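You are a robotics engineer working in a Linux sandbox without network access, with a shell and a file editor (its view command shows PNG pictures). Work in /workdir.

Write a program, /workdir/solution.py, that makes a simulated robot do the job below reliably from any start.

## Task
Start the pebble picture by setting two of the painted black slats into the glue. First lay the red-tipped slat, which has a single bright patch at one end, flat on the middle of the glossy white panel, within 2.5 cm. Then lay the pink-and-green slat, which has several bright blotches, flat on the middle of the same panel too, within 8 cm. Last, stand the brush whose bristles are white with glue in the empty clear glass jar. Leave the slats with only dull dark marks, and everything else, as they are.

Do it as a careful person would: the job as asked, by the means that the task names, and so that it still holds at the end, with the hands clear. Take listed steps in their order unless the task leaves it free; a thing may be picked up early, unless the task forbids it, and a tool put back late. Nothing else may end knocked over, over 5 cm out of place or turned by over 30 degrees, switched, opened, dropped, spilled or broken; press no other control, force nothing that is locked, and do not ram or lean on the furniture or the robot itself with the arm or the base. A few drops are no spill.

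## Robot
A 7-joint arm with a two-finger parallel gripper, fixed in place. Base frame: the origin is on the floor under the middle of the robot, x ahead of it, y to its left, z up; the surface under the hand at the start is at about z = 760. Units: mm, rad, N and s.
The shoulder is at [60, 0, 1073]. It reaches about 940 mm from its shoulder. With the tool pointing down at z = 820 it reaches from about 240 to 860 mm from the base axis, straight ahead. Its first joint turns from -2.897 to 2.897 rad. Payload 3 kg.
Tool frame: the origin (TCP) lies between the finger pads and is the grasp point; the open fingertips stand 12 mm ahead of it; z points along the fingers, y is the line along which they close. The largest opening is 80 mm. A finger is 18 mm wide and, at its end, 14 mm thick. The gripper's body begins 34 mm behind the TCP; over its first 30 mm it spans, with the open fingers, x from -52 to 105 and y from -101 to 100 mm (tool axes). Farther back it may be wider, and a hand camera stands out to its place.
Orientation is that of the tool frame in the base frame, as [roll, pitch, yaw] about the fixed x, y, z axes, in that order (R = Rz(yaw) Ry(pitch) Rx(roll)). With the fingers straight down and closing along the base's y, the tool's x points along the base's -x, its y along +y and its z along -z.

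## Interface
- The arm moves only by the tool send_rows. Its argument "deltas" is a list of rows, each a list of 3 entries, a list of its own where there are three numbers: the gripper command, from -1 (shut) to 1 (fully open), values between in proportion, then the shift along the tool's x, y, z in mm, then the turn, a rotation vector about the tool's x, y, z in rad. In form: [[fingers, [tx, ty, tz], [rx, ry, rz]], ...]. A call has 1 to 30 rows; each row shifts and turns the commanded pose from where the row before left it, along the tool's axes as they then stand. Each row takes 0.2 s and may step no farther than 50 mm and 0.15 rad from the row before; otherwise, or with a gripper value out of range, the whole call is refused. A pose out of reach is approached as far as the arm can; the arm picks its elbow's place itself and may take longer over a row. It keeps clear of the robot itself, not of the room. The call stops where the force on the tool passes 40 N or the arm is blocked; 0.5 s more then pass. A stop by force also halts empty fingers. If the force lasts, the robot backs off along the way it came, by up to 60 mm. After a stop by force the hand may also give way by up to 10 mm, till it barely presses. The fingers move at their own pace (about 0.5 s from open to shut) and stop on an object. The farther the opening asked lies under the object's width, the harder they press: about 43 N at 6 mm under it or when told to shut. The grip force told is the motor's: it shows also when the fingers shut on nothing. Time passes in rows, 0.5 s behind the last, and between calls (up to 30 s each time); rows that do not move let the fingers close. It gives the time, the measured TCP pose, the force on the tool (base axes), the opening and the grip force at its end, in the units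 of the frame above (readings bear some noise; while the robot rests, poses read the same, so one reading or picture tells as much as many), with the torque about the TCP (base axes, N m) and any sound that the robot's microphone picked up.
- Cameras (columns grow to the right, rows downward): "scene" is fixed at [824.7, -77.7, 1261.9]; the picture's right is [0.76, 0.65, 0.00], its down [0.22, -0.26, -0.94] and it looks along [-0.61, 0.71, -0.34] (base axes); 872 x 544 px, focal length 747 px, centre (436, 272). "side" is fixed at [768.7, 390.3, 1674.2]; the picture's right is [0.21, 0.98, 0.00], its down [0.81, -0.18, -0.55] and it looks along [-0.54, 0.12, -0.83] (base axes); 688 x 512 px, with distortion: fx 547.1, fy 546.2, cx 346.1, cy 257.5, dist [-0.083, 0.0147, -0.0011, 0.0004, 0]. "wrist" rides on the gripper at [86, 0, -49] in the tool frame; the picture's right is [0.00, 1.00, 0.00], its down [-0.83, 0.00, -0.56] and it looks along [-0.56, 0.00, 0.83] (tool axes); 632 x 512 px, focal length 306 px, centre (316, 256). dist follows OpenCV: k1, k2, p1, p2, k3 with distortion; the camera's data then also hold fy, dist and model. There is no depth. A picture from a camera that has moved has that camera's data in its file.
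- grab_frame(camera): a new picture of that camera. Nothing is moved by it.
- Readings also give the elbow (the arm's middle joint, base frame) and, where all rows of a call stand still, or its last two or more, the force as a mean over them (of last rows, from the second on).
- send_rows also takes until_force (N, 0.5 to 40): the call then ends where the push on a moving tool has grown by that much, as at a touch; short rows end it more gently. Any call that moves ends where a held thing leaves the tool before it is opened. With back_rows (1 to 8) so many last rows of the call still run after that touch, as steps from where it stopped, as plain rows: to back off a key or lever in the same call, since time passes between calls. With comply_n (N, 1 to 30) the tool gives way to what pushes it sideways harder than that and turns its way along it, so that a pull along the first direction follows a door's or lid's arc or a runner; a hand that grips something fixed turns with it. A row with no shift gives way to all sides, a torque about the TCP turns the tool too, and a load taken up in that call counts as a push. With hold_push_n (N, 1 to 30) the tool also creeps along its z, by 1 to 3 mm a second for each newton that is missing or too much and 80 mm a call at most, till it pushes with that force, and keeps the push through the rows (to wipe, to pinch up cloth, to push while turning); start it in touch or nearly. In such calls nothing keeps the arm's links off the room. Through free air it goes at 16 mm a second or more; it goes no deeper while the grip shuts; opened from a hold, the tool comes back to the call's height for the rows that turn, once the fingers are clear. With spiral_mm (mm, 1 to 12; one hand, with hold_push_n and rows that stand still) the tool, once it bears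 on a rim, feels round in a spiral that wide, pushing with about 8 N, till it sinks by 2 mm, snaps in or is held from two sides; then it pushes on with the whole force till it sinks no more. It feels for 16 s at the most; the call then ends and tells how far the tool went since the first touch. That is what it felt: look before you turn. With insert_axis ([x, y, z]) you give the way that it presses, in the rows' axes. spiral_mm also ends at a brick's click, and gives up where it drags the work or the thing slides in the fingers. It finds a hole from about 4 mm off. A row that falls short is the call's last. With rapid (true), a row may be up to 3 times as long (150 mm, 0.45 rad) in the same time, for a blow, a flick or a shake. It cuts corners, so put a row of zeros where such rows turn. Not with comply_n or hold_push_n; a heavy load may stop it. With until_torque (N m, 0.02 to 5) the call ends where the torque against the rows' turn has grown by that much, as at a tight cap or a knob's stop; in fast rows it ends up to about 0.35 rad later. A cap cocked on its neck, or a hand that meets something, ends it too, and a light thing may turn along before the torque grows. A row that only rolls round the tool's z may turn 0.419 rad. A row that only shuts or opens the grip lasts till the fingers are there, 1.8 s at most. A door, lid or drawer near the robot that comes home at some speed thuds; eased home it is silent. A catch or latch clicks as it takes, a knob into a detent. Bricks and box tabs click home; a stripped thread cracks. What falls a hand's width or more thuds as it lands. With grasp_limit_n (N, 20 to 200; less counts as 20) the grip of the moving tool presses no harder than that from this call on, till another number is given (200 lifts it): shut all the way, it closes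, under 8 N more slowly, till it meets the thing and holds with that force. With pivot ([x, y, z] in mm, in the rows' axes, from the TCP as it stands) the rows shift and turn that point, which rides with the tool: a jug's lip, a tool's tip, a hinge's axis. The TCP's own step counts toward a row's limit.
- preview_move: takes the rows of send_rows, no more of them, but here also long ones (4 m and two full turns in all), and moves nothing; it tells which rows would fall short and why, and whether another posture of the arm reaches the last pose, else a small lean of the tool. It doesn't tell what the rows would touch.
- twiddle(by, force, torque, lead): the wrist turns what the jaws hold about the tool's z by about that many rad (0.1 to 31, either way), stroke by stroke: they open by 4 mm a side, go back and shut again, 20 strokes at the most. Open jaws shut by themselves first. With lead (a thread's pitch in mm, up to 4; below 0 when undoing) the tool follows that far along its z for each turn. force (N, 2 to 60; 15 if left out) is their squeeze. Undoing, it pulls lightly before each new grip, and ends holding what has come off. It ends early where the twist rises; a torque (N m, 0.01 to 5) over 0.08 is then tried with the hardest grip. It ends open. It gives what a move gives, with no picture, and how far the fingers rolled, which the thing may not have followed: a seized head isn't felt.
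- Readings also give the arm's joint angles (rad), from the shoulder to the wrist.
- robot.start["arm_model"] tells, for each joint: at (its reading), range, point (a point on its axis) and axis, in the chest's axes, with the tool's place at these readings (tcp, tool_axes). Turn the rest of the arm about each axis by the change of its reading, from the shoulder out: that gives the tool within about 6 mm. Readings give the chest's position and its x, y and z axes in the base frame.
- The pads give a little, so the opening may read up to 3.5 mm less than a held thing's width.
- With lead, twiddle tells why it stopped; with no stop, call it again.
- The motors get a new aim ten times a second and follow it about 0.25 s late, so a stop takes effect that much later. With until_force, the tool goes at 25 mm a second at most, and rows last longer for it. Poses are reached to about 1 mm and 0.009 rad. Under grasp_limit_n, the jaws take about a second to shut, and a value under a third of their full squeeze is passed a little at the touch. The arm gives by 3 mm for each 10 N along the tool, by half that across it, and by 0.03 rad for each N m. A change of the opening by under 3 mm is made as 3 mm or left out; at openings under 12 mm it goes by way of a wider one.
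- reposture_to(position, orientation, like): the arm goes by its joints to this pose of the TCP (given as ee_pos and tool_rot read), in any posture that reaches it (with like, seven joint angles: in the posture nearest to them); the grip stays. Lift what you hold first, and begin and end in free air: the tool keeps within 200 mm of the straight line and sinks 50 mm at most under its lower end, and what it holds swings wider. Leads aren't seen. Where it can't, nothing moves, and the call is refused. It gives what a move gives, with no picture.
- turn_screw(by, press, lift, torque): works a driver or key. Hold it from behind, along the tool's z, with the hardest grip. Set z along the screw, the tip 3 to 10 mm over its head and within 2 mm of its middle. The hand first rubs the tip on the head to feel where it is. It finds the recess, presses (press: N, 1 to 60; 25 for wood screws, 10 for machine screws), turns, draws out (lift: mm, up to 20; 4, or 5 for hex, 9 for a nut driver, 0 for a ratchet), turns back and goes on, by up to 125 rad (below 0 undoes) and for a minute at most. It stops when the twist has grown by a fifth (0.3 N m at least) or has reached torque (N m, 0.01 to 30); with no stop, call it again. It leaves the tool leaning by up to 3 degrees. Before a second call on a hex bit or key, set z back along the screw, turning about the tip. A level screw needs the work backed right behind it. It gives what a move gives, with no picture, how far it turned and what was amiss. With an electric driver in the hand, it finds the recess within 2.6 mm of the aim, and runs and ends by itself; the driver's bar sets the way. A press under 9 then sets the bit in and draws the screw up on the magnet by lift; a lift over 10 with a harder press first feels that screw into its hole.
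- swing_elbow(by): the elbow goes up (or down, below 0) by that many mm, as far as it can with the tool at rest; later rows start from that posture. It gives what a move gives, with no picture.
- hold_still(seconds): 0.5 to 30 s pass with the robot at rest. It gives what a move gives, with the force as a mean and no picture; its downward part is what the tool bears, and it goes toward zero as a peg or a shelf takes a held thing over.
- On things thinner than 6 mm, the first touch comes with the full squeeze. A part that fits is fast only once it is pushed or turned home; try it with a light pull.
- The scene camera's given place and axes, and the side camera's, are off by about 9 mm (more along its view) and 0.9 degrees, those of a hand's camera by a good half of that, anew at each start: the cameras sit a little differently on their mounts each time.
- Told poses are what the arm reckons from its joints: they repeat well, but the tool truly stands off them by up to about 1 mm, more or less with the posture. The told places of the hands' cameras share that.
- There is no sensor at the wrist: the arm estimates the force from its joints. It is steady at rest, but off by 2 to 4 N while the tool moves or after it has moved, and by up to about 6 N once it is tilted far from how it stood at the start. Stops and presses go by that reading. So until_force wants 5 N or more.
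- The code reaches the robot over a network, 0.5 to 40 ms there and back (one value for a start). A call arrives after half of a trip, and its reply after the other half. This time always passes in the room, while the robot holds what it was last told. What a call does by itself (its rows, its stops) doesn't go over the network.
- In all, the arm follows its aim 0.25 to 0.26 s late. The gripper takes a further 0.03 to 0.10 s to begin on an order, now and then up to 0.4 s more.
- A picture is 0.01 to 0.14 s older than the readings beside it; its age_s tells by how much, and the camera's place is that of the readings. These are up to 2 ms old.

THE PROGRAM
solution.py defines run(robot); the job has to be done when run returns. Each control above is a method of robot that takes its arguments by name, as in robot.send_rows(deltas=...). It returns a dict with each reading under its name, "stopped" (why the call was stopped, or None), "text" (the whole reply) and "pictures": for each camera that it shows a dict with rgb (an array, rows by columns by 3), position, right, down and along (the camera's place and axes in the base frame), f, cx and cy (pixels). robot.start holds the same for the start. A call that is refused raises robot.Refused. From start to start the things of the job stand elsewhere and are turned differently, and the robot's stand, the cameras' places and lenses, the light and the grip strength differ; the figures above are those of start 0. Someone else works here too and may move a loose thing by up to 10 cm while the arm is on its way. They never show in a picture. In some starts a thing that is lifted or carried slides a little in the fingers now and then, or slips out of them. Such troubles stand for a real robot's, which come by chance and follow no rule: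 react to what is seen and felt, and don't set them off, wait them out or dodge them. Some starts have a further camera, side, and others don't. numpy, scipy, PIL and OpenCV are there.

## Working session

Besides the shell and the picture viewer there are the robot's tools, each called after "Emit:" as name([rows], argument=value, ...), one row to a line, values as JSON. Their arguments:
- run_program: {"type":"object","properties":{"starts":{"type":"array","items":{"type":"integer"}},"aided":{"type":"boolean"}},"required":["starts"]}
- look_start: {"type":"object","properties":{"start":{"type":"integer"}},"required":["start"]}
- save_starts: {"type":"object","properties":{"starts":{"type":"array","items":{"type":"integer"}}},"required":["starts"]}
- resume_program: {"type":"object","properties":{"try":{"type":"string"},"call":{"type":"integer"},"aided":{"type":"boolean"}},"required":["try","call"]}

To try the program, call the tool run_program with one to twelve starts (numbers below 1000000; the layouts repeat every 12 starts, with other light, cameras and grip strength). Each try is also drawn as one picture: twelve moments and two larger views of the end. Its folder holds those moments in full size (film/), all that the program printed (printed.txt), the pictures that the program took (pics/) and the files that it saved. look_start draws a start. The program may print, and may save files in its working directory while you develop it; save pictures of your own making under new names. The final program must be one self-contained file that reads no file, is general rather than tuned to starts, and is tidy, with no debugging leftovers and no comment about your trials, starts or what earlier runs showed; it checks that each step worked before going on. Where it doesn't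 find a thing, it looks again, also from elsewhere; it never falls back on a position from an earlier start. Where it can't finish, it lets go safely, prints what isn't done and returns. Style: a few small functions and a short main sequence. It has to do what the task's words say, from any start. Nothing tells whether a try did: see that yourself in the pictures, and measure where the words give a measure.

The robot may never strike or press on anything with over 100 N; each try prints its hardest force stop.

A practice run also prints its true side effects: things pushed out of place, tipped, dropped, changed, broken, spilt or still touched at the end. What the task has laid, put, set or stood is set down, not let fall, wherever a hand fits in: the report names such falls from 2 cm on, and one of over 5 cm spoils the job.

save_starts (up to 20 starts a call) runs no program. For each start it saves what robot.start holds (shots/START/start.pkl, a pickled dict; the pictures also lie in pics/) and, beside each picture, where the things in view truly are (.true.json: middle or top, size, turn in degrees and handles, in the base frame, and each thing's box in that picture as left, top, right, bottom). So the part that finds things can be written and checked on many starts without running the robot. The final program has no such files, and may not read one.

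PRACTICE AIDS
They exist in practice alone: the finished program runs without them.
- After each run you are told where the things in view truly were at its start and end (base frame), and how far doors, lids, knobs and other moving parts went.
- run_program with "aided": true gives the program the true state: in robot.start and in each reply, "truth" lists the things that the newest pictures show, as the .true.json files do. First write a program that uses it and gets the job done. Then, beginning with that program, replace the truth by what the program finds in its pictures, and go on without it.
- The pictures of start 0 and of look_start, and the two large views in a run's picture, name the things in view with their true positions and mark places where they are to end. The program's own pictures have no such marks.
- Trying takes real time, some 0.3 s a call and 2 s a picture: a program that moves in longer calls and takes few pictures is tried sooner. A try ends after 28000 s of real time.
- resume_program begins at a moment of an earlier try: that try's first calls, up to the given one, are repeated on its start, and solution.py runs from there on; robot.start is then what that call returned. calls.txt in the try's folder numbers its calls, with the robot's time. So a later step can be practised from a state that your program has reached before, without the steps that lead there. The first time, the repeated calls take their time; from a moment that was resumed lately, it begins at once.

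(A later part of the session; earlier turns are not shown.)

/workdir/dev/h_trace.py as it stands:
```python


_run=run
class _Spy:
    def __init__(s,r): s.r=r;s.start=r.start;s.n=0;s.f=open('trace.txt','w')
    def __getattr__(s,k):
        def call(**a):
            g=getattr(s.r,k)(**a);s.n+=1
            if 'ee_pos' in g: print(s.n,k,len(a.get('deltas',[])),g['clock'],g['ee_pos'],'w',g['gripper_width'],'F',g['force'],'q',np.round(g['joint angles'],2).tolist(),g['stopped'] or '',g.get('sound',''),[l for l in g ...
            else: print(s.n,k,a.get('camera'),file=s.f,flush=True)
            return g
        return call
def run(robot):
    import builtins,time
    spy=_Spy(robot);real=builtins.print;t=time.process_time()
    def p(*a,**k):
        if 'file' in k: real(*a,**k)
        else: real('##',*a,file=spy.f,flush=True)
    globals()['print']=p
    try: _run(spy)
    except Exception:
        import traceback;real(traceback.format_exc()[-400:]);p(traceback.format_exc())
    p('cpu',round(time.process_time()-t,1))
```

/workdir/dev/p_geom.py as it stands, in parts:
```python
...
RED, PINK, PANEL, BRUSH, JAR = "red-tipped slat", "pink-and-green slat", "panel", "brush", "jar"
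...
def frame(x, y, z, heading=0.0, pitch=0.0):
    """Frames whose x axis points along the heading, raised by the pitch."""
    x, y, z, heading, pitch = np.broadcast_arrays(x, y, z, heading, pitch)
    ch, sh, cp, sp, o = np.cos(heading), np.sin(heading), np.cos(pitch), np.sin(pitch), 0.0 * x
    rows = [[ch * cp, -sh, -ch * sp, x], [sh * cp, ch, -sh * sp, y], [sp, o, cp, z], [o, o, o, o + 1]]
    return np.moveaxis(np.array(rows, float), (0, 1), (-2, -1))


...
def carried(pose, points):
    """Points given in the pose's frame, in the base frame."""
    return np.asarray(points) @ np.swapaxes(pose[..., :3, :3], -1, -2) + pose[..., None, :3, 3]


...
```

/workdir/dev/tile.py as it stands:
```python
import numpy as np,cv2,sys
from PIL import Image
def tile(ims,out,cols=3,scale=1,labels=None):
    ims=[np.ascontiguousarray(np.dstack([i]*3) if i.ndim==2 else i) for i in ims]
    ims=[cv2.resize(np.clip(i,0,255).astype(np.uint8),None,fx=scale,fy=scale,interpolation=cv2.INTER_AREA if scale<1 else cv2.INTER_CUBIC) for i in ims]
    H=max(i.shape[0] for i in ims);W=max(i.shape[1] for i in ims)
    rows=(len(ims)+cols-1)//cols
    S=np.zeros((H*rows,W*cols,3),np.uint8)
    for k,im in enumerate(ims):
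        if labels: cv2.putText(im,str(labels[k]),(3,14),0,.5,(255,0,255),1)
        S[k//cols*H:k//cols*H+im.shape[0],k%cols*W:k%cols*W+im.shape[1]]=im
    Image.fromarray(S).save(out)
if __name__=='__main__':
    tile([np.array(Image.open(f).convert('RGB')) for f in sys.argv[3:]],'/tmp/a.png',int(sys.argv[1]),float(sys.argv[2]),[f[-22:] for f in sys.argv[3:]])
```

Emit:
run_program(starts=[24,26,27,28,29,30,31,32,33,34], aided=true)

```text
start 24: the program ran to its end; ended at 143 s after 98 calls; force stops 0; side effects: none; picture: runs/007_start24/film.png
truly, at the start (base frame, mm): red-tipped slat middle [232.0, 727.0, 772.0], turned -2.0 degrees; glued panel top [346.0, 707.0, 768.0], turned 2.0 degrees; pink-and-green slat middle [149.0, 756.0, 772.0], turned 68.0 degrees; glue brush middle [530.0, 668.0, 764.0], turned -141.0 degrees; rinsing jar middle [268.0, 488.0, 807.0], turned -120.0 degrees
truly, at the end (base frame, mm): red-tipped slat middle [348.0, 709.0, 772.0], turned 3.0 degrees; glued panel top [347.0, 709.0, 768.0], turned 1.0 degrees; pink-and-green slat middle [301.0, 706.0, 772.0], turned 3.0 degrees; glue brush middle [260.0, 472.0, 838.0], turned 59.0 degrees; rinsing jar middle [268.0, 488.0, 807.0], turned -120.0 degrees; red-streaked slat middle [120.0, 450.0, 764.0], turned 0.0 degrees; blue-dabbed slat middle [50.0, 450.0, 764.0], turned 0.0 degrees; red-blotched slat middle [-20.0, 450.0, 764.0], turned 0.0 degrees; painted board middle [164.0, 705.0, 764.0], turned -1.0 degrees; paper sheet middle [350.0, 701.0, 760.0], its own corners [[245.0, 553.0, 760.0], [455.0, 552.0, 761.0], [455.0, 849.0, 761.0], [245.0, 850.0, 760.0]], 100% lying open; glued panel middle [344.0, 709.0, 764.0], turned 1.0 degrees

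start 26: the program ran to its end; ended at 150 s after 104 calls; force stops 0; side effects: none; picture: runs/007_start26/film.png
truly, at the start (base frame, mm): red-tipped slat middle [161.0, 754.0, 772.0], turned -2.0 degrees; glued panel top [303.0, 686.0, 768.0], turned -174.0 degrees; pink-and-green slat middle [117.0, 728.0, 772.0], turned 178.0 degrees; glue brush middle [492.0, 630.0, 764.0], turned 56.0 degrees; rinsing jar middle [270.0, 446.0, 807.0], turned 0.0 degrees
truly, at the end (base frame, mm): red-tipped slat middle [302.0, 688.0, 772.0], turned 6.0 degrees; glued panel top [303.0, 687.0, 768.0], turned -174.0 degrees; pink-and-green slat middle [347.0, 694.0, 772.0], turned -174.0 degrees; glue brush middle [260.0, 427.0, 841.0], turned 61.0 degrees; rinsing jar middle [270.0, 446.0, 807.0], turned 0.0 degrees; red-streaked slat middle [70.0, 450.0, 764.0], turned 0.0 degrees; blue-dabbed slat middle [0.0, 450.0, 764.0], turned 0.0 degrees; glued panel middle [306.0, 688.0, 764.0], turned -174.0 degrees; paper sheet middle [300.0, 700.0, 760.0], its own corners [[195.0, 552.0, 760.0], [405.0, 552.0, 761.0], [405.0, 849.0, 761.0], [195.0, 849.0, 760.0]], 100% lying open; red-blotched slat middle [-70.0, 450.0, 764.0], turned 0.0 degrees; painted board middle [114.0, 706.0, 764.0], turned -1.0 degrees; veined round pebble middle [590.0, 541.0, 767.0], turned 156.0 degrees; chipped pebble middle [590.0, 556.0, 768.0], turned -159.0 degrees

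start 27: the program ran to its end; ended at 135 s after 108 calls; force stops 0; side effects: none; picture: runs/007_start27/film.png
truly, at the start (base frame, mm): red-tipped slat middle [144.0, 760.0, 772.0], turned -2.0 degrees; glued panel top [334.0, 798.0, 768.0], turned -99.0 degrees; pink-and-green slat middle [64.0, 737.0, 772.0], turned 36.0 degrees; glue brush middle [240.0, 521.0, 764.0], turned -152.0 degrees; rinsing jar middle [410.0, 377.0, 807.0], turned -78.0 degrees; blue-dabbed slat middle [0.0, 450.0, 764.0], turned 0.0 degrees; red-streaked slat middle [70.0, 450.0, 764.0], turned 0.0 degrees; red-blotched slat middle [-70.0, 450.0, 764.0], turned 0.0 degrees; paint brush middle [-199.0, 535.0, 764.0], turned 178.0 degrees; bare panel middle [-150.0, 665.0, 764.0], turned 2.0 degrees; painted board middle [114.0, 705.0, 764.0], turned -1.0 degrees
truly, at the end (base frame, mm): red-tipped slat middle [334.0, 800.0, 772.0], turned -19.0 degrees; glued panel top [334.0, 800.0, 768.0], turned -99.0 degrees; pink-and-green slat middle [284.0, 795.0, 772.0], turned -19.0 degrees; glue brush middle [240.0, 521.0, 764.0], turned -152.0 degrees; rinsing jar middle [410.0, 377.0, 807.0], turned -78.0 degrees; red-streaked slat middle [70.0, 450.0, 764.0], turned 0.0 degrees; paper sheet middle [300.0, 701.0, 760.0], its own corners [[195.0, 552.0, 760.0], [405.0, 552.0, 761.0], [405.0, 849.0, 760.0], [195.0, 849.0, 760.0]], 100% lying open; blue-dabbed slat middle [0.0, 450.0, 764.0], turned 0.0 degrees; painted board middle [114.0, 705.0, 764.0], turned -1.0 degrees; red-blotched slat middle [-70.0, 450.0, 764.0], turned 0.0 degrees; glued panel middle [335.0, 803.0, 764.0], turned -99.0 degrees; small long pebble middle [578.0, 550.0, 766.0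], turned -76.0 degrees; small veined angular pebble middle [580.0, 565.0, 767.0], turned 112.0 degrees; veined round pebble middle [590.0, 541.0, 767.0], turned 156.0 degrees; chipped pebble middle [590.0, 556.0, 768.0], turned -159.0 degrees; long pebble middle [580.0, 602.0, 767.0], turned 104.0 degrees
truly, parts that move: blower dial turns from 0 (shut) to 100 (open) degrees: -0 at the start, -0 to -0 on the way, -0 at the end

start 28: the program ran to its end; ended at 95 s after 65 calls; force stops 0; side effects: none; picture: runs/007_start28/film.png
truly, at the start (base frame, mm): red-tipped slat middle [114.0, 718.0, 772.0], turned -2.0 degrees; glued panel top [246.0, 707.0, 768.0], turned 2.0 degrees; pink-and-green slat middle [27.0, 727.0, 772.0], turned 5.0 degrees; glue brush middle [436.0, 778.0, 764.0], turned -167.0 degrees; rinsing jar middle [324.0, 477.0, 807.0], turned 7.0 degrees; red-streaked slat middle [20.0, 450.0, 764.0], turned 0.0 degrees; blue-dabbed slat middle [-50.0, 450.0, 764.0], turned 0.0 degrees; red-blotched slat middle [-120.0, 450.0, 764.0], turned 0.0 degrees
truly, at the end (base frame, mm): red-tipped slat middle [247.0, 709.0, 772.0], turned 2.0 degrees; glued panel top [246.0, 708.0, 768.0], turned 2.0 degrees; pink-and-green slat middle [201.0, 707.0, 772.0], turned 2.0 degrees; glue brush middle [433.0, 773.0, 764.0], turned -170.0 degrees; rinsing jar middle [324.0, 477.0, 807.0], turned 7.0 degrees; speckled round pebble middle [538.0, 673.0, 768.0], turned 152.0 degrees; speckled angular pebble middle [531.0, 656.0, 768.0], turned -20.0 degrees; glued panel middle [243.0, 708.0, 764.0], turned 2.0 degrees; paper sheet middle [250.0, 700.0, 760.0], its own corners [[145.0, 552.0, 760.0], [355.0, 552.0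, 761.0], [355.0, 849.0, 761.0], [145.0, 849.0, 760.0]], 100% lying open; small round pebble middle [530.0, 639.0, 767.0], turned -47.0 degrees; veined chipped pebble middle [556.0, 663.0, 768.0], turned -76.0 degrees; veined angular pebble middle [544.0, 645.0, 768.0], turned -127.0 degrees; veined angular pebble middle [572.0, 673.0, 768.0], turned 35.0 degrees; long pebble middle [538.0, 630.0, 767.0], turned -169.0 degrees; long pebble middle [529.0, 618.0, 766.0], turned -66.0 degrees; large long pebble middle [566.0, 648.0, 768.0], turned -142.0 degrees
 attempt
    arm.rise()
    ~~~~~~~~^^
  File "solution.py", line 153, in rise
    self.move(at_height(self.pose, z))
    ~~~~~~~~~^^^^^^^^^^^^^^^^^^^^^^^^^
  File "solution.py", line 143, in move
    raise Setback("the hand was stopped: " + self.reading["stopped"])
<run_path>.Setback: the hand was stopped: stopped in row 2: the held thing left the tool; the commanded pose is now the measured one

start 29: the program ran to its end; ended at 108 s after 91 calls; force stops 0; side effects: none; picture: runs/007_start29/film.png
truly, at the start (base frame, mm): red-tipped slat middle [225.0, 700.0, 772.0], turned -2.0 degrees; glued panel top [400.0, 789.0, 768.0], turned -63.0 degrees; pink-and-green slat middle [137.0, 716.0, 772.0], turned -71.0 degrees; glue brush middle [486.0, 563.0, 764.0], turned 64.0 degrees; rinsing jar middle [472.0, 367.0, 807.0], turned 179.0 degrees
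truly, at the end (base frame, mm): red-tipped slat middle [399.0, 790.0, 772.0], turned -23.0 degrees; glued panel top [400.0, 790.0, 768.0], turned -63.0 degrees; pink-and-green slat middle [444.0, 783.0, 772.0], turned -23.0 degrees; glue brush middle [453.0, 353.0, 843.0], turned 37.0 degrees; rinsing jar middle [472.0, 367.0, 807.0], turned 179.0 degrees; small long pebble middle [628.0, 550.0, 766.0], turned -76.0 degrees; veined round pebble middle [640.0, 541.0, 767.0], turned 156.0 degrees; chipped pebble middle [640.0, 556.0, 768.0], turned -159.0 degrees; small veined angular pebble middle [630.0, 565.0, 767.0], turned 112.0 degrees; round pebble middle [656.0, 550.0, 769.0], turned 61.0 degrees; small veined round pebble middle [664.0, 540.0, 766.0], turned 23.0 degrees; large angular pebble middle [641.0, 579.0, 771.0], turned -46.0 degrees; speckled round pebble middle [673.0, 550.0, 767.0], turned -52.0 degrees; veined angular pebble middle [664.0, 569.0, 767.0], turned 130.0 degrees; small veined round pebble middle [687.0, 549.0, 767.0], turned 10.0 degrees; long pebble middle [630.0, 602.0, 767.0], turned 104.0 degrees
truly, parts that move: blower dial turns from 0 (shut) to 100 (open) degrees: -0 at the start, -0 to -0 on the way, -0 at the end

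start 30: the program ran to its end; ended at 115 s after 79 calls; force stops 0; side effects: none; picture: runs/007_start30/film.png
truly, at the start (base frame, mm): red-tipped slat middle [109.0, 702.0, 772.0], turned -2.0 degrees; glued panel top [246.0, 707.0, 768.0], turned 2.0 degrees; pink-and-green slat middle [30.0, 704.0, 772.0], turned 59.0 degrees; glue brush middle [368.0, 519.0, 764.0], turned -30.0 degrees; rinsing jar middle [468.0, 352.0, 807.0], turned 106.0 degrees
truly, at the end (base frame, mm): red-tipped slat middle [245.0, 708.0, 772.0], turned 3.0 degrees; glued panel top [245.0, 708.0, 768.0], turned 2.0 degrees; pink-and-green slat middle [292.0, 710.0, 772.0], turned 2.0 degrees; glue brush middle [457.0, 366.0, 838.0], turned -51.0 degrees; rinsing jar middle [468.0, 352.0, 807.0], turned 106.0 degrees; veined round pebble middle [540.0, 541.0, 767.0], turned 156.0 degrees; small long pebble middle [528.0, 550.0, 766.0], turned -76.0 degrees; chipped pebble middle [540.0, 556.0, 768.0], turned -159.0 degrees; round pebble middle [556.0, 550.0, 769.0], turned 61.0 degrees; small veined angular pebble middle [530.0, 565.0, 767.0], turned 112.0 degrees; speckled round pebble middle [573.0, 550.0, 767.0], turned -52.0 degrees; small veined round pebble middle [587.0, 549.0, 767.0], turned 10.0 degrees; large angular pebble middle [541.0, 579.0, 771.0], turned -46.0 degrees; veined angular pebble middle [564.0, 569.0, 767.0], turned 130.0 degrees; speckled long pebble middle [579.0, 562.0, 766.0], turned 124.0 degrees; speckled round pebble middle [605.0, 550.0, 767.0], turned -123.0 degrees

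start 31: the program ran to its end; ended at 130 s after 82 calls; force stops 0; side effects: none; picture: runs/007_start31/film.png
truly, at the start (base frame, mm): red-tipped slat middle [138.0, 738.0, 772.0], turned -2.0 degrees; glued panel top [296.0, 707.0, 768.0], turned 2.0 degrees; pink-and-green slat middle [88.0, 732.0, 772.0], turned 0.0 degrees; glue brush middle [464.0, 621.0, 764.0], turned 146.0 degrees; rinsing jar middle [457.0, 417.0, 807.0], turned 32.0 degrees; small long pebble middle [578.0, 550.0, 766.0], turned -76.0 degrees; paper sheet middle [300.0, 700.0, 760.0], its own corners [[195.0, 552.0, 760.0], [405.0, 552.0, 761.0], [405.0, 848.0, 761.0], [195.0, 849.0, 760.0]], 100% lying open; glued panel middle [293.0, 707.0, 764.0], turned 2.0 degrees; veined round pebble middle [590.0, 541.0, 767.0], turned 156.0 degrees; small veined angular pebble middle [580.0, 565.0, 767.0], turned 112.0 degrees; red-streaked slat middle [70.0, 450.0, 764.0], turned 0.0 degrees; chipped pebble middle [590.0, 556.0, 768.0], turned -159.0 degrees; large angular pebble middle [591.0, 579.0, 771.0], turned -46.0 degrees; round pebble middle [606.0, 550.0, 769.0], turned 61.0 degrees; long pebble middle [580.0, 602.0, 767.0], turned 104.0 degrees; small veined round pebble middle [614.0, 540.0, 766.0], turned 23.0 degrees
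truly, at the end (base frame, mm): red-tipped slat middle [296.0, 708.0, 772.0], turned 2.0 degrees; glued panel top [296.0, 708.0, 768.0], turned 2.0 degrees; pink-and-green slat middle [251.0, 706.0, 772.0], turned 2.0 degrees; glue brush middle [471.0, 409.0, 836.0], turned 144.0 degrees; rinsing jar middle [457.0, 417.0, 807.0], turned 32.0 degrees; small long pebble middle [578.0, 550.0, 766.0], turned -76.0 degrees; veined round pebble middle [590.0, 541.0, 767.0], turned 156.0 degrees; chipped pebble middle [590.0, 556.0, 768.0], turned -159.0 degrees; small veined angular pebble middle [580.0, 565.0, 767.0], turned 112.0 degrees; round pebble middle [606.0, 550.0, 769.0], turned 61.0 degrees; small veined round pebble middle [614.0, 540.0, 766.0], turned 23.0 degrees; large angular pebble middle [591.0, 579.0, 771.0], turned -46.0 degrees; speckled round pebble middle [623.0, 550.0, 767.0], turned -52.0 degrees; veined angular pebble middle [614.0, 569.0, 767.0], turned 130.0 degrees; long pebble middle [580.0, 602.0, 767.0], turned 104.0 degrees; small veined round pebble middle [637.0, 549.0, 767.0], turned 10.0 degrees

start 32: the program ran to its end; ended at 230 s after 175 calls; force stops 0; side effects: none; picture: runs/007_start32/film.png
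truly, at the start (base frame, mm): red-tipped slat middle [682.0, 379.0, 772.0], turned -92.0 degrees; glued panel top [721.0, 237.0, 768.0], turned 92.0 degrees; pink-and-green slat middle [698.0, 450.0, 772.0], turned 132.0 degrees; glue brush middle [662.0, 109.0, 764.0], turned -5.0 degrees; rinsing jar middle [343.0, 358.0, 807.0], turned 86.0 degrees; small long pebble middle [500.0, -28.0, 766.0], turned -166.0 degrees; small veined angular pebble middle [515.0, -30.0, 767.0], turned 22.0 degrees; large angular pebble middle [529.0, -41.0, 771.0], turned -136.0 degrees; veined round pebble middle [491.0, -40.0, 767.0], turned 66.0 degrees; chipped pebble middle [506.0, -40.0, 768.0], turned 111.0 degrees; round pebble middle [500.0, -56.0, 769.0], turned -29.0 degrees; long pebble middle [552.0, -30.0, 767.0], turned 14.0 degrees; long pebble middle [568.0, -29.0, 766.0], turned -156.0 degrees; angular pebble middle [547.0, -50.0, 768.0], turned 112.0 degrees; speckled chipped pebble middle [563.0, -43.0, 768.0], turned 171.0 degrees; small veined round pebble middle [490.0, -64.0, 766.0], turned -67.0 degrees
truly, at the end (base frame, mm): red-tipped slat middle [702.0, 335.0, 764.0], turned -92.0 degrees; glued panel top [723.0, 238.0, 768.0], turned 92.0 degrees; pink-and-green slat middle [727.0, 287.0, 772.0], turned 88.0 degrees; glue brush middle [483.0, 426.0, 772.0], turned 175.0 degrees; rinsing jar middle [343.0, 358.0, 807.0], turned 86.0 degrees; red-streaked slat middle [400.0, 480.0, 764.0], turned -90.0 degrees; blue-dabbed slat middle [400.0, 550.0, 764.0], turned -90.0 degrees; painted board middle [655.0, 436.0, 764.0], turned -91.0 degrees; red-blotched slat middle [400.0, 620.0, 764.0], turned -90.0 degrees; paper sheet middle [652.0,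 252.0, 760.0], its own corners [[505.0, 358.0, 760.0], [503.0, 149.0, 761.0], [800.0, 145.0, 760.0], [802.0, 355.0, 760.0]], 100% lying open; glued panel middle [723.0, 235.0, 764.0], turned 92.0 degrees; bare panel middle [615.0, 700.0, 764.0], turned -88.0 degrees; paint brush middle [485.0, 749.0, 764.0], turned 88.0 degrees

start 33: the program ran to its end; ended at 123 s after 81 calls; force stops 0; side effects: none; picture: runs/007_start33/film.png
truly, at the start (base frame, mm): red-tipped slat middle [751.0, -151.0, 772.0], turned -92.0 degrees; glued panel top [792.0, -341.0, 768.0], turned -67.0 degrees; pink-and-green slat middle [723.0, -51.0, 772.0], turned -80.0 degrees; glue brush middle [547.0, -297.0, 764.0], turned 104.0 degrees; rinsing jar middle [437.0, -187.0, 807.0], turned -66.0 degrees; red-blotched slat middle [450.0, 70.0, 764.0], turned -90.0 degrees; blue-dabbed slat middle [450.0, 0.0, 764.0], turned -90.0 degrees; paint brush middle [535.0, 199.0, 764.0], turned 88.0 degrees; red-streaked slat middle [450.0, -70.0, 764.0], turned -90.0 degrees
truly, at the end (base frame, mm): red-tipped slat middle [793.0, -342.0, 772.0], turned 24.0 degrees; glued panel top [793.0, -341.0, 768.0], turned -67.0 degrees; pink-and-green slat middle [747.0, -351.0, 772.0], turned -157.0 degrees; glue brush middle [431.0, -170.0, 838.0], turned -71.0 degrees; rinsing jar middle [437.0, -187.0, 807.0], turned -66.0 degrees; red-streaked slat middle [450.0, -70.0, 764.0], turned -90.0 degrees; blue-dabbed slat middle [450.0, 0.0, 764.0], turned -90.0 degrees; red-blotched slat middle [450.0, 70.0, 764.0], turned -90.0 degrees; painted board middle [706.0, -115.0, 764.0], turned -91.0 degrees; paper sheet middle [700.0, -300.0, 760.0], its own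 corners [[552.0, -195.0, 760.0], [552.0, -405.0, 761.0], [849.0, -405.0, 760.0], [849.0, -195.0, 760.0]], 100% lying open
truly, parts that move: blower dial turns from 0 (shut) to 100 (open) degrees: -0 at the start, -0 to -0 on the way, -0 at the end

start 34: the program ran to its end; ended at 135 s after 106 calls; force stops 0; side effects: none; picture: runs/007_start34/film.png
truly, at the start (base frame, mm): red-tipped slat middle [707.0, 364.0, 772.0], turned -92.0 degrees; glued panel top [734.0, 213.0, 768.0], turned -98.0 degrees; pink-and-green slat middle [654.0, 477.0, 772.0], turned 177.0 degrees; glue brush middle [749.0, 22.0, 764.0], turned -40.0 degrees; rinsing jar middle [437.0, 175.0, 807.0], turned 119.0 degrees; red-streaked slat middle [400.0, 480.0, 764.0], turned -90.0 degrees; blue-dabbed slat middle [400.0, 550.0, 764.0], turned -90.0 degrees
truly, at the end (base frame, mm): red-tipped slat middle [707.0, 364.0, 772.0], turned -92.0 degrees; glued panel top [734.0, 213.0, 768.0], turned -98.0 degrees; pink-and-green slat middle [654.0, 477.0, 772.0], turned 177.0 degrees; glue brush middle [420.0, 181.0, 838.0], turned -22.0 degrees; rinsing jar middle [437.0, 175.0, 807.0], turned 119.0 degrees; small long pebble middle [500.0, -28.0, 766.0], turned -166.0 degrees; veined round pebble middle [491.0, -40.0, 767.0], turned 66.0 degrees; small veined angular pebble middle [515.0, -30.0, 767.0], turned 22.0 degrees; chipped pebble middle [506.0, -40.0, 768.0], turned 111.0 degrees; round pebble middle [500.0, -56.0, 769.0], turned -29.0 degrees; large angular pebble middle [529.0, -41.0, 771.0], turned -136.0 degrees; small veined round pebble middle [490.0, -64.0, 766.0], turned -67.0 degrees; long pebble middle [552.0, -30.0,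 767.0], turned 14.0 degrees; veined angular pebble middle [519.0, -64.0, 767.0], turned 40.0 degrees; speckled round pebble middle [500.0, -73.0, 767.0], turned -142.0 degrees; long pebble middle [568.0, -29.0, 766.0], turned -156.0 degrees
```

```bash
cd /workdir; cat > dev/tr.sh <<'E'
#!/bin/bash
# compact view of a trace
sed -E 's/the force on the tool changed.*//;s/; the commanded.*//;s/np.float64//g;s/array//g;s/send_rows//;s/  +/ /g' "$@"
E
chmod +x dev/tr.sh; for s in 27 28 34; do echo == $s; dev/tr.sh runs/007_start$s/trace.txt | grep -e '##' | grep -v -e "{'cost" -e width -e 'set ' | cut -c1-130 | uniq -c | tail -n 16; done; echo == 32; dev/tr.sh runs/007_start32/trace.txt | grep -e Trying -e TRUTH -e True -e False | cut -c1-120
```

```text
== 27
      1 ## touch -1.1544927393618991 [143.8, 740.5, 783.2] [143.3 740. 784.4]
      1 ## TRUTH 31.8 red-tipped slat [333.0, 798.0, 799.0] -19.0 3 [791.0, 806.0] in hand [ 13.8 0.3 -20.7]
      1 ## TRUTH 40.3 red-tipped slat [334.0, 799.0, 772.0] -19.0 0 [768.0, 776.0] [ -85.4 0.4 -266. ]
      1 ## red-tipped slat True
      1 ## touch -1.120481321391594 [70.7, 730.0, 782.8] [ 69.9 729.9 783.9]
      1 ## TRUTH 58.6 pink-and-green slat [283.0, 794.0, 796.0] -19.0 3 [789.0, 802.0] in hand [ -4.7 -0.4 -17.2]
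      1 ## TRUTH 71.6 pink-and-green slat [284.0, 795.0, 772.0] -19.0 0 [768.0, 776.0] [-100.1 45.4 -249.2]
      1 ## pink-and-green slat True
      6 ## Trying again: a pose was out of reach
      1 ## brush False
      1 ## cpu 1.0
== 28
      1 ## touch -1.5 [113.3, 718.2, 780.5] [114. 718. 782.]
      1 ## TRUTH 36.9 red-tipped slat [245.0, 709.0, 799.0] 2.0 0 [795.0, 803.0] in hand [ -0.9 -0.4 -11.1]
      1 ## TRUTH 49.6 red-tipped slat [247.0, 708.0, 772.0] 2.0 0 [768.0, 776.0] [-9.240e+01 2.000e-01 -2.272e+02]
      1 ## red-tipped slat True
      1 ## touch -1.1000000000000227 [27.5, 728.2, 780.9] [ 27. 728. 782.]
      1 ## TRUTH 67.8 pink-and-green slat [201.0, 706.0, 799.0] 2.0 0 [795.0, 804.0] in hand [ 0.3 -0.2 -10.8]
      1 ## TRUTH 79.9 pink-and-green slat [201.0, 707.0, 772.0] 2.0 0 [768.0, 776.0] [-102.1 44. -220.6]
      1 ## pink-and-green slat True
      1 ## touch -1.0982712031316169 [406.2, 772.1, 775.9] [406.8 771.3 777. ]
      1 ## Trying again: it slipped out of the fingers
      1 ## Traceback (most recent call last):
      1 ## cpu 0.6
== 34
      6 ## Trying again: a pose was out of reach
      1 ## red-tipped slat False
      6 ## Trying again: no way to reach it
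      1 ## pink-and-green slat False
      1 ## touch -0.5923048454133095 [707.7, 56.8, 776.3] [707.6 56.7 776.9]
      1 ## TRUTH 115.5 brush [748.0, 22.0, 877.0] -39.0 0 [872.0, 882.0] in hand [ 39.6 0.5 -38.4]
      1 ## TRUTH 118.2 brush [466.0, 165.0, 914.0] -19.0 0 [909.0, 919.0] in hand [ 40.7 0.1 -37.6]
      1 ## TRUTH 121.8 brush [408.0, 186.0, 951.0] -18.0 68 [873.0, 1029.0] in hand [ 39.9 0.3 -38. ]
      1 ## jar -2.1028352510782042 [414.5, 183.4, 896.1] [414.8 183.1 898.2] [2.026, -1.021, -1.71, 2.346, -0.546, 1.272, -1.946]
      1 ## TRUTH 128.3 brush [422.0, 180.0, 842.0] -20.0 67 [764.0, 920.0] in hand [ 39.7 -0.4 -37.7]
      1 ## TRUTH 135.4 brush [420.0, 181.0, 838.0] -22.0 60 [764.0, 912.0] [ -72.2 11.2 -160.1]
      1 ## brush True
      1 ## cpu 1.6
== 32
## Trying again: it slipped out of the fingers
## TRUTH 43.1 red-tipped slat [698.0, 334.0, 764.0] -92.0 0 [760.0, 768.0] [ -93.1 101. -234.9]
## Trying again: the fingers did not come down beside it
## Trying again: the fingers did not come down beside it
## Trying again: the fingers did not come down beside it
## Trying again: the fingers did not come down beside it
## Trying again: the fingers did not come down beside it
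## red-tipped slat False
## TRUTH 141.3 pink-and-green slat [726.0, 287.0, 794.0] 88.0 7 [784.0, 804.0] in hand [ -8.6 0.1 -16.4]
## TRUTH 154.4 red-tipped slat [702.0, 335.0, 764.0] -92.0 0 [760.0, 768.0] [ -89.6 98. -237.1]
## TRUTH 154.4 pink-and-green slat [727.0, 287.0, 772.0] 88.0 0 [768.0, 776.0] [ -79.3 44.3 -234.8]
## pink-and-green slat True
## TRUTH 170.1 brush [662.0, 109.0, 878.0] -5.0 0 [873.0, 882.0] in hand [ 41.7 0.1 -38.1]
## TRUTH 173.4 brush [369.0, 378.0, 911.0] 40.0 2 [903.0, 918.0] in hand [ 41.2 -0.5 -40. ]
## Trying again: a pose was out of reach
## TRUTH 178.7 brush [483.0, 426.0, 772.0] 175.0 90 [759.0, 784.0] [ 16.6 -69.1 -300.8]
## Trying again: a pose was out of reach
## Trying again: a pose was out of reach
## Trying again: a pose was out of reach
## Trying again: a pose was out of reach
## Trying again: a pose was out of reach
## brush False
```

```bash
cd /workdir; f(){ dev/tr.sh runs/007_start$1/trace.txt | grep -m1 -B$2 -A$3 "$4" | sed -E 's/F \[[^]]*\]//' | cut -c1-210; echo; }; f 27 7 0 'out of reach'; f 34 8 0 'out of reach'; f 32 7 0 'out of reach'; f 28 5 2 'slipped'; dev/tr.sh runs/007_start34/trace.txt | head -8 | sed -E 's/F \[[^]]*\]//'
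```

```text
53 2 72.7 [245.9, 657.1, 1002.8] w 79.7  q [1.83, 0.49, -0.79, 2.03, -1.1, -0.4, -1.92] 
54 grab_frame wrist
## pink-and-green slat True
55 12 75.7 [379.4, 344.7, 1010.4] w 79.7  q [2.56, 0.22, -1.97, 2.34, -2.29, -0.41, -0.89] 
56 grab_frame wrist
57 7 77.7 [225.3, 480.0, 1010.0] w 79.7  q [2.52, 0.28, -1.53, 2.22, -2.23, -0.46, -0.9] 
58 grab_frame wrist
59 30 80.9 [236.4, 492.0, 987.6] w 79.7  q [2.4, 0.61, -1.25, 1.94, -2.86, -0.57, 0.64] ['out of reach, approached as far as the arm can: row 8 (row 8: joint 5, 6 at its end (1 is at the shoulder); short by 4.0

6 6 12.7 [480.2, -14.6, 1120.4] w 79.9  q [0.8, -0.88, -0.75, 2.63, -0.83, 0.92, -2.53] 
7 grab_frame wrist
8 6 14.5 [562.0, -165.6, 1105.8] w 79.9  q [0.69, -0.55, -1.05, 2.49, -1.21, 0.39, -2.27] 
9 grab_frame wrist
10 13 17.6 [688.1, 198.8, 1010.3] w 79.9  q [2.38, -0.48, -2.09, 2.09, -1.13, 0.34, -2.34] 
11 grab_frame wrist
12 4 19.1 [639.8, 326.3, 1007.3] w 79.9  q [2.6, -0.52, -2.11, 2.06, -1.34, 0.3, -2.15] 
13 grab_frame wrist
14 30 22.6 [666.7, 339.5, 961.1] w 79.9  q [2.86, -1.34, -1.57, 1.52, -1.7, 1.81, -1.02] ['out of reach, approached as far as the arm can: row 15 (row 15: joint 1 at its end (1 is at the shoulder); short by 4.0

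## {'cost': (0.7), 'hold': ([-54. , 0.87, 0.5 ]), 'hand': ([2.0000e-01, 5.5987e+02, 7.7689e+02, 5.9900e+00, 5.2000e-01]), 'opening': (33.0), 'goal': ([ 0.91, 437.68, 841.81, 6.07, -1.19])}
113 4 170.1 [607.1, 113.6, 890.4] w 14.7  q [0.83, 0.33, -0.65, 2.48, -0.35, -0.1, -2.45] 
114 grab_frame wrist
## TRUTH 170.1 brush [662.0, 109.0, 878.0] -5.0 0 [873.0, 882.0] in hand [ 41.7 0.1 -38.1]
115 12 173.4 [325.9, 342.8, 925.0] w 14.7  q [2.86, 0.19, -2.14, 2.76, -1.22, -0.13, -1.83] 
116 grab_frame wrist
## TRUTH 173.4 brush [369.0, 378.0, 911.0] 40.0 2 [903.0, 918.0] in hand [ 41.2 -0.5 -40. ]
117 2 174.1 [325.2, 343.7, 925.0] w 14.7  q [2.86, 0.19, -2.13, 2.76, -1.22, -0.13, -1.83] ['out of reach, approached as far as the arm can: row 1 (row 1: joint 1 at its end (1 is at the shoulder); short by 21.

62 1 92.0 [407.1, 771.2, 776.8] w 32.8  q [1.62, 1.56, -0.98, 0.77, 0.52, 0.77, -2.08] 
63 3 93.3 [406.9, 771.3, 777.1] w 19.4  q [1.62, 1.56, -0.98, 0.77, 0.52, 0.77, -2.08] 
## width 19.4 [406.9, 771.3, 777.1] [-1.8, -0.7, 2.0]
## park {'cost': (14.8), 'hold': ([30. , -0.81, 0.59]), 'hand': ([1.1500e+00, 8.4562e+02, 7.7700e+02, 5.3600e+00, 6.3000e-01]), 'opening': (33.0), 'goal': ([ 7.00e-01, 6.40e+02, 7.60e+02, 5.38e+00, -0.00e+00])}
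64 1 94.5 [406.5, 770.7, 805.2] w 0.0  q [1.66, 1.49, -0.98, 0.86, 0.52, 0.76, -2.12] stopped in row 1: the held thing left the tool
## Trying again: it slipped out of the fingers
65 3 95.3 [406.9, 770.4, 840.1] w 0.0  q [1.69, 1.42, -0.98, 0.93, 0.5, 0.78, -2.15] stopped in row 2: the held thing left the tool
## Traceback (most recent call last):

1 30 6.6 [383.8, 390.9, 1103.3] w 79.9  q [1.33, -0.3, -0.33, 2.4, -0.82, 0.84, -1.66] 
2 7 8.5 [434.7, 373.4, 1105.8] w 79.9  q [1.46, -0.37, -0.76, 2.54, -0.88, 0.19, -2.48] 
3 grab_frame wrist
4 9 10.8 [574.0, 120.1, 1105.9] w 79.9  q [1.06, -0.44, -0.91, 2.52, -1.02, 0.27, -2.39] 
5 grab_frame wrist
6 6 12.7 [480.2, -14.6, 1120.4] w 79.9  q [0.8, -0.88, -0.75, 2.63, -0.83, 0.92, -2.53] 
7 grab_frame wrist
8 6 14.5 [562.0, -165.6, 1105.8] w 79.9  q [0.69, -0.55, -1.05, 2.49, -1.21, 0.39, -2.27] 
```

```bash
cd /workdir
cat > dev/data.py <<'E'
import pickle,glob,json,numpy as np
def load(pat):
    for f in sorted(glob.glob(pat+'/views.pkl')):
        L=[]
        with open(f,'rb') as h:
            while True:
                try: g=pickle.load(h)
                except EOFError: break
                L+=g if isinstance(g,list) else [g]
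        yield f.split('/')[1],L
E
cat > dev/col.py <<'E'
import sys;sys.path[:0]=['.','dev']
from data import *;from tile import tile
exec(open('dev/p_geom.py').read())
def norm(rgb):
    rgb=cv2.GaussianBlur(rgb.astype(np.float32),(0,0),0.7)
    px=cv2.blur(rgb,(5,5))[:350:4,::4].reshape(-1,3);px=px[px[:,1]>0.55*np.percentile(px[:,1],90)]
    blue=(px[:,1]+px[:,2])/(px[:,0]+1)
    t=np.median(px[blue>0.93*np.percentile(blue,93)],0)
    return rgb*(np.array([160,190,197])/t).astype(np.float32),t
def samp(p,N,P):
    d=P-p['position'];z=d@p['along'];u=p['cx']+p['f']*(d@p['right'])/z;v=p['cy']+p['f']*(d@p['down'])/z
    return cv2.remap(N,u.astype(np.float32),v.astype(np.float32),1)
def ortho(p,N,pose,a,b,res=1):
    x,y=np.meshgrid(np.arange(-a,a,res),np.arange(b,-b,-res));return samp(p,N,carried(pose,np.stack([x,y,0*x],-1).reshape(-1,3)).reshape(x.shape+(3,)))
def tp(t,z,e=0):
    c=t.get('centre',t.get('top'));return frame(c[0],c[1],z,np.radians(t['yaw']+e))
ims=[]
for name,L in load('runs/007*'):
    g=L[4];p=g['pictures']['wrist'];N,t=norm(p['rgb']);K=g['known']
    pan=ortho(p,N,tp(K[PANEL],768,90),130,110)
    med=lambda a:np.median(a.reshape(-1,3),0).astype(int).tolist()
    g2=[v for v in L[4:] if np.hypot(*(v['pictures']['wrist']['position'][:2]-K[BRUSH]['centre'][:2]))<190 and not v['holding'] and v['pose'][2,3]>950]
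    p2=(g2[-1] if 0 else g2[0])['pictures']['wrist'];N2,_=norm(p2['rgb']);br=ortho(p2,N2,tp(K[BRUSH],766),130,25)
    p3=L[5]['pictures']['wrist'];N3,_=norm(p3['rgb']);sl=[ortho(p3,N3,tp(K[n],774,90),65,20) for n in(RED,PINK)]
    print(name,t.astype(int),'panel',med(pan[50:170,50:210]),'wood',med(br[21:29,70:150]),'bristle',med(br[20:30,190:205]),'red',np.percentile(sl[0][14:26,15:115,0],[20,90]).astype(int),np.percentile(sl[1][14:26,15:115,0],[20,90]).astype(int),'board',med(sl[1][:4]))
    ims.append(np.vstack([pan,br,np.hstack(sl)]))
tile(ims,'/tmp/a.png',5,1.25)
E
python3 dev/col.py
```

```text
007_start24 [170 197 207] panel [200, 198, 193] wood [196, 176, 129] bristle [221, 227, 223] red [ 25 139] [ 25 109] board [110, 54, 13]
007_start26 [155 183 186] panel [200, 198, 193] wood [180, 160, 112] bristle [226, 235, 238] red [ 22 139] [ 30 129] board [87, 40, 9]
007_start27 [164 181 183] panel [206, 204, 199] wood [0, 0, 0] bristle [0, 0, 0] red [ 21 144] [ 24 123] board [113, 56, 16]
007_start28 [156 177 178] panel [202, 200, 194] wood [189, 169, 122] bristle [235, 245, 248] red [ 24 143] [ 30 136] board [108, 50, 9]
007_start29 [161 181 185] panel [207, 205, 199] wood [84, 91, 87] bristle [223, 233, 235] red [28 83] [ 35 132] board [106, 52, 15]
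007_start30 [141 159 163] panel [217, 215, 209] wood [201, 176, 115] bristle [240, 255, 260] red [ 22 153] [ 35 144] board [104, 49, 10]
007_start31 [160 183 193] panel [200, 198, 193] wood [192, 171, 122] bristle [230, 240, 242] red [ 23 142] [ 29 131] board [96, 47, 9]
007_start32 [176 205 214] panel [222, 221, 216] wood [213, 192, 140] bristle [230, 235, 233] red [ 25 163] [ 30 140] board [111, 54, 13]
007_start33 [142 169 173] panel [208, 206, 201] wood [170, 149, 100] bristle [0, 0, 0] red [ 21 133] [24 97] board [128, 149, 155]
007_start34 [144 164 165] panel [222, 219, 215] wood [197, 175, 123] bristle [207, 215, 217] red [ 24 164] [ 29 139] board [108, 53, 12]
```

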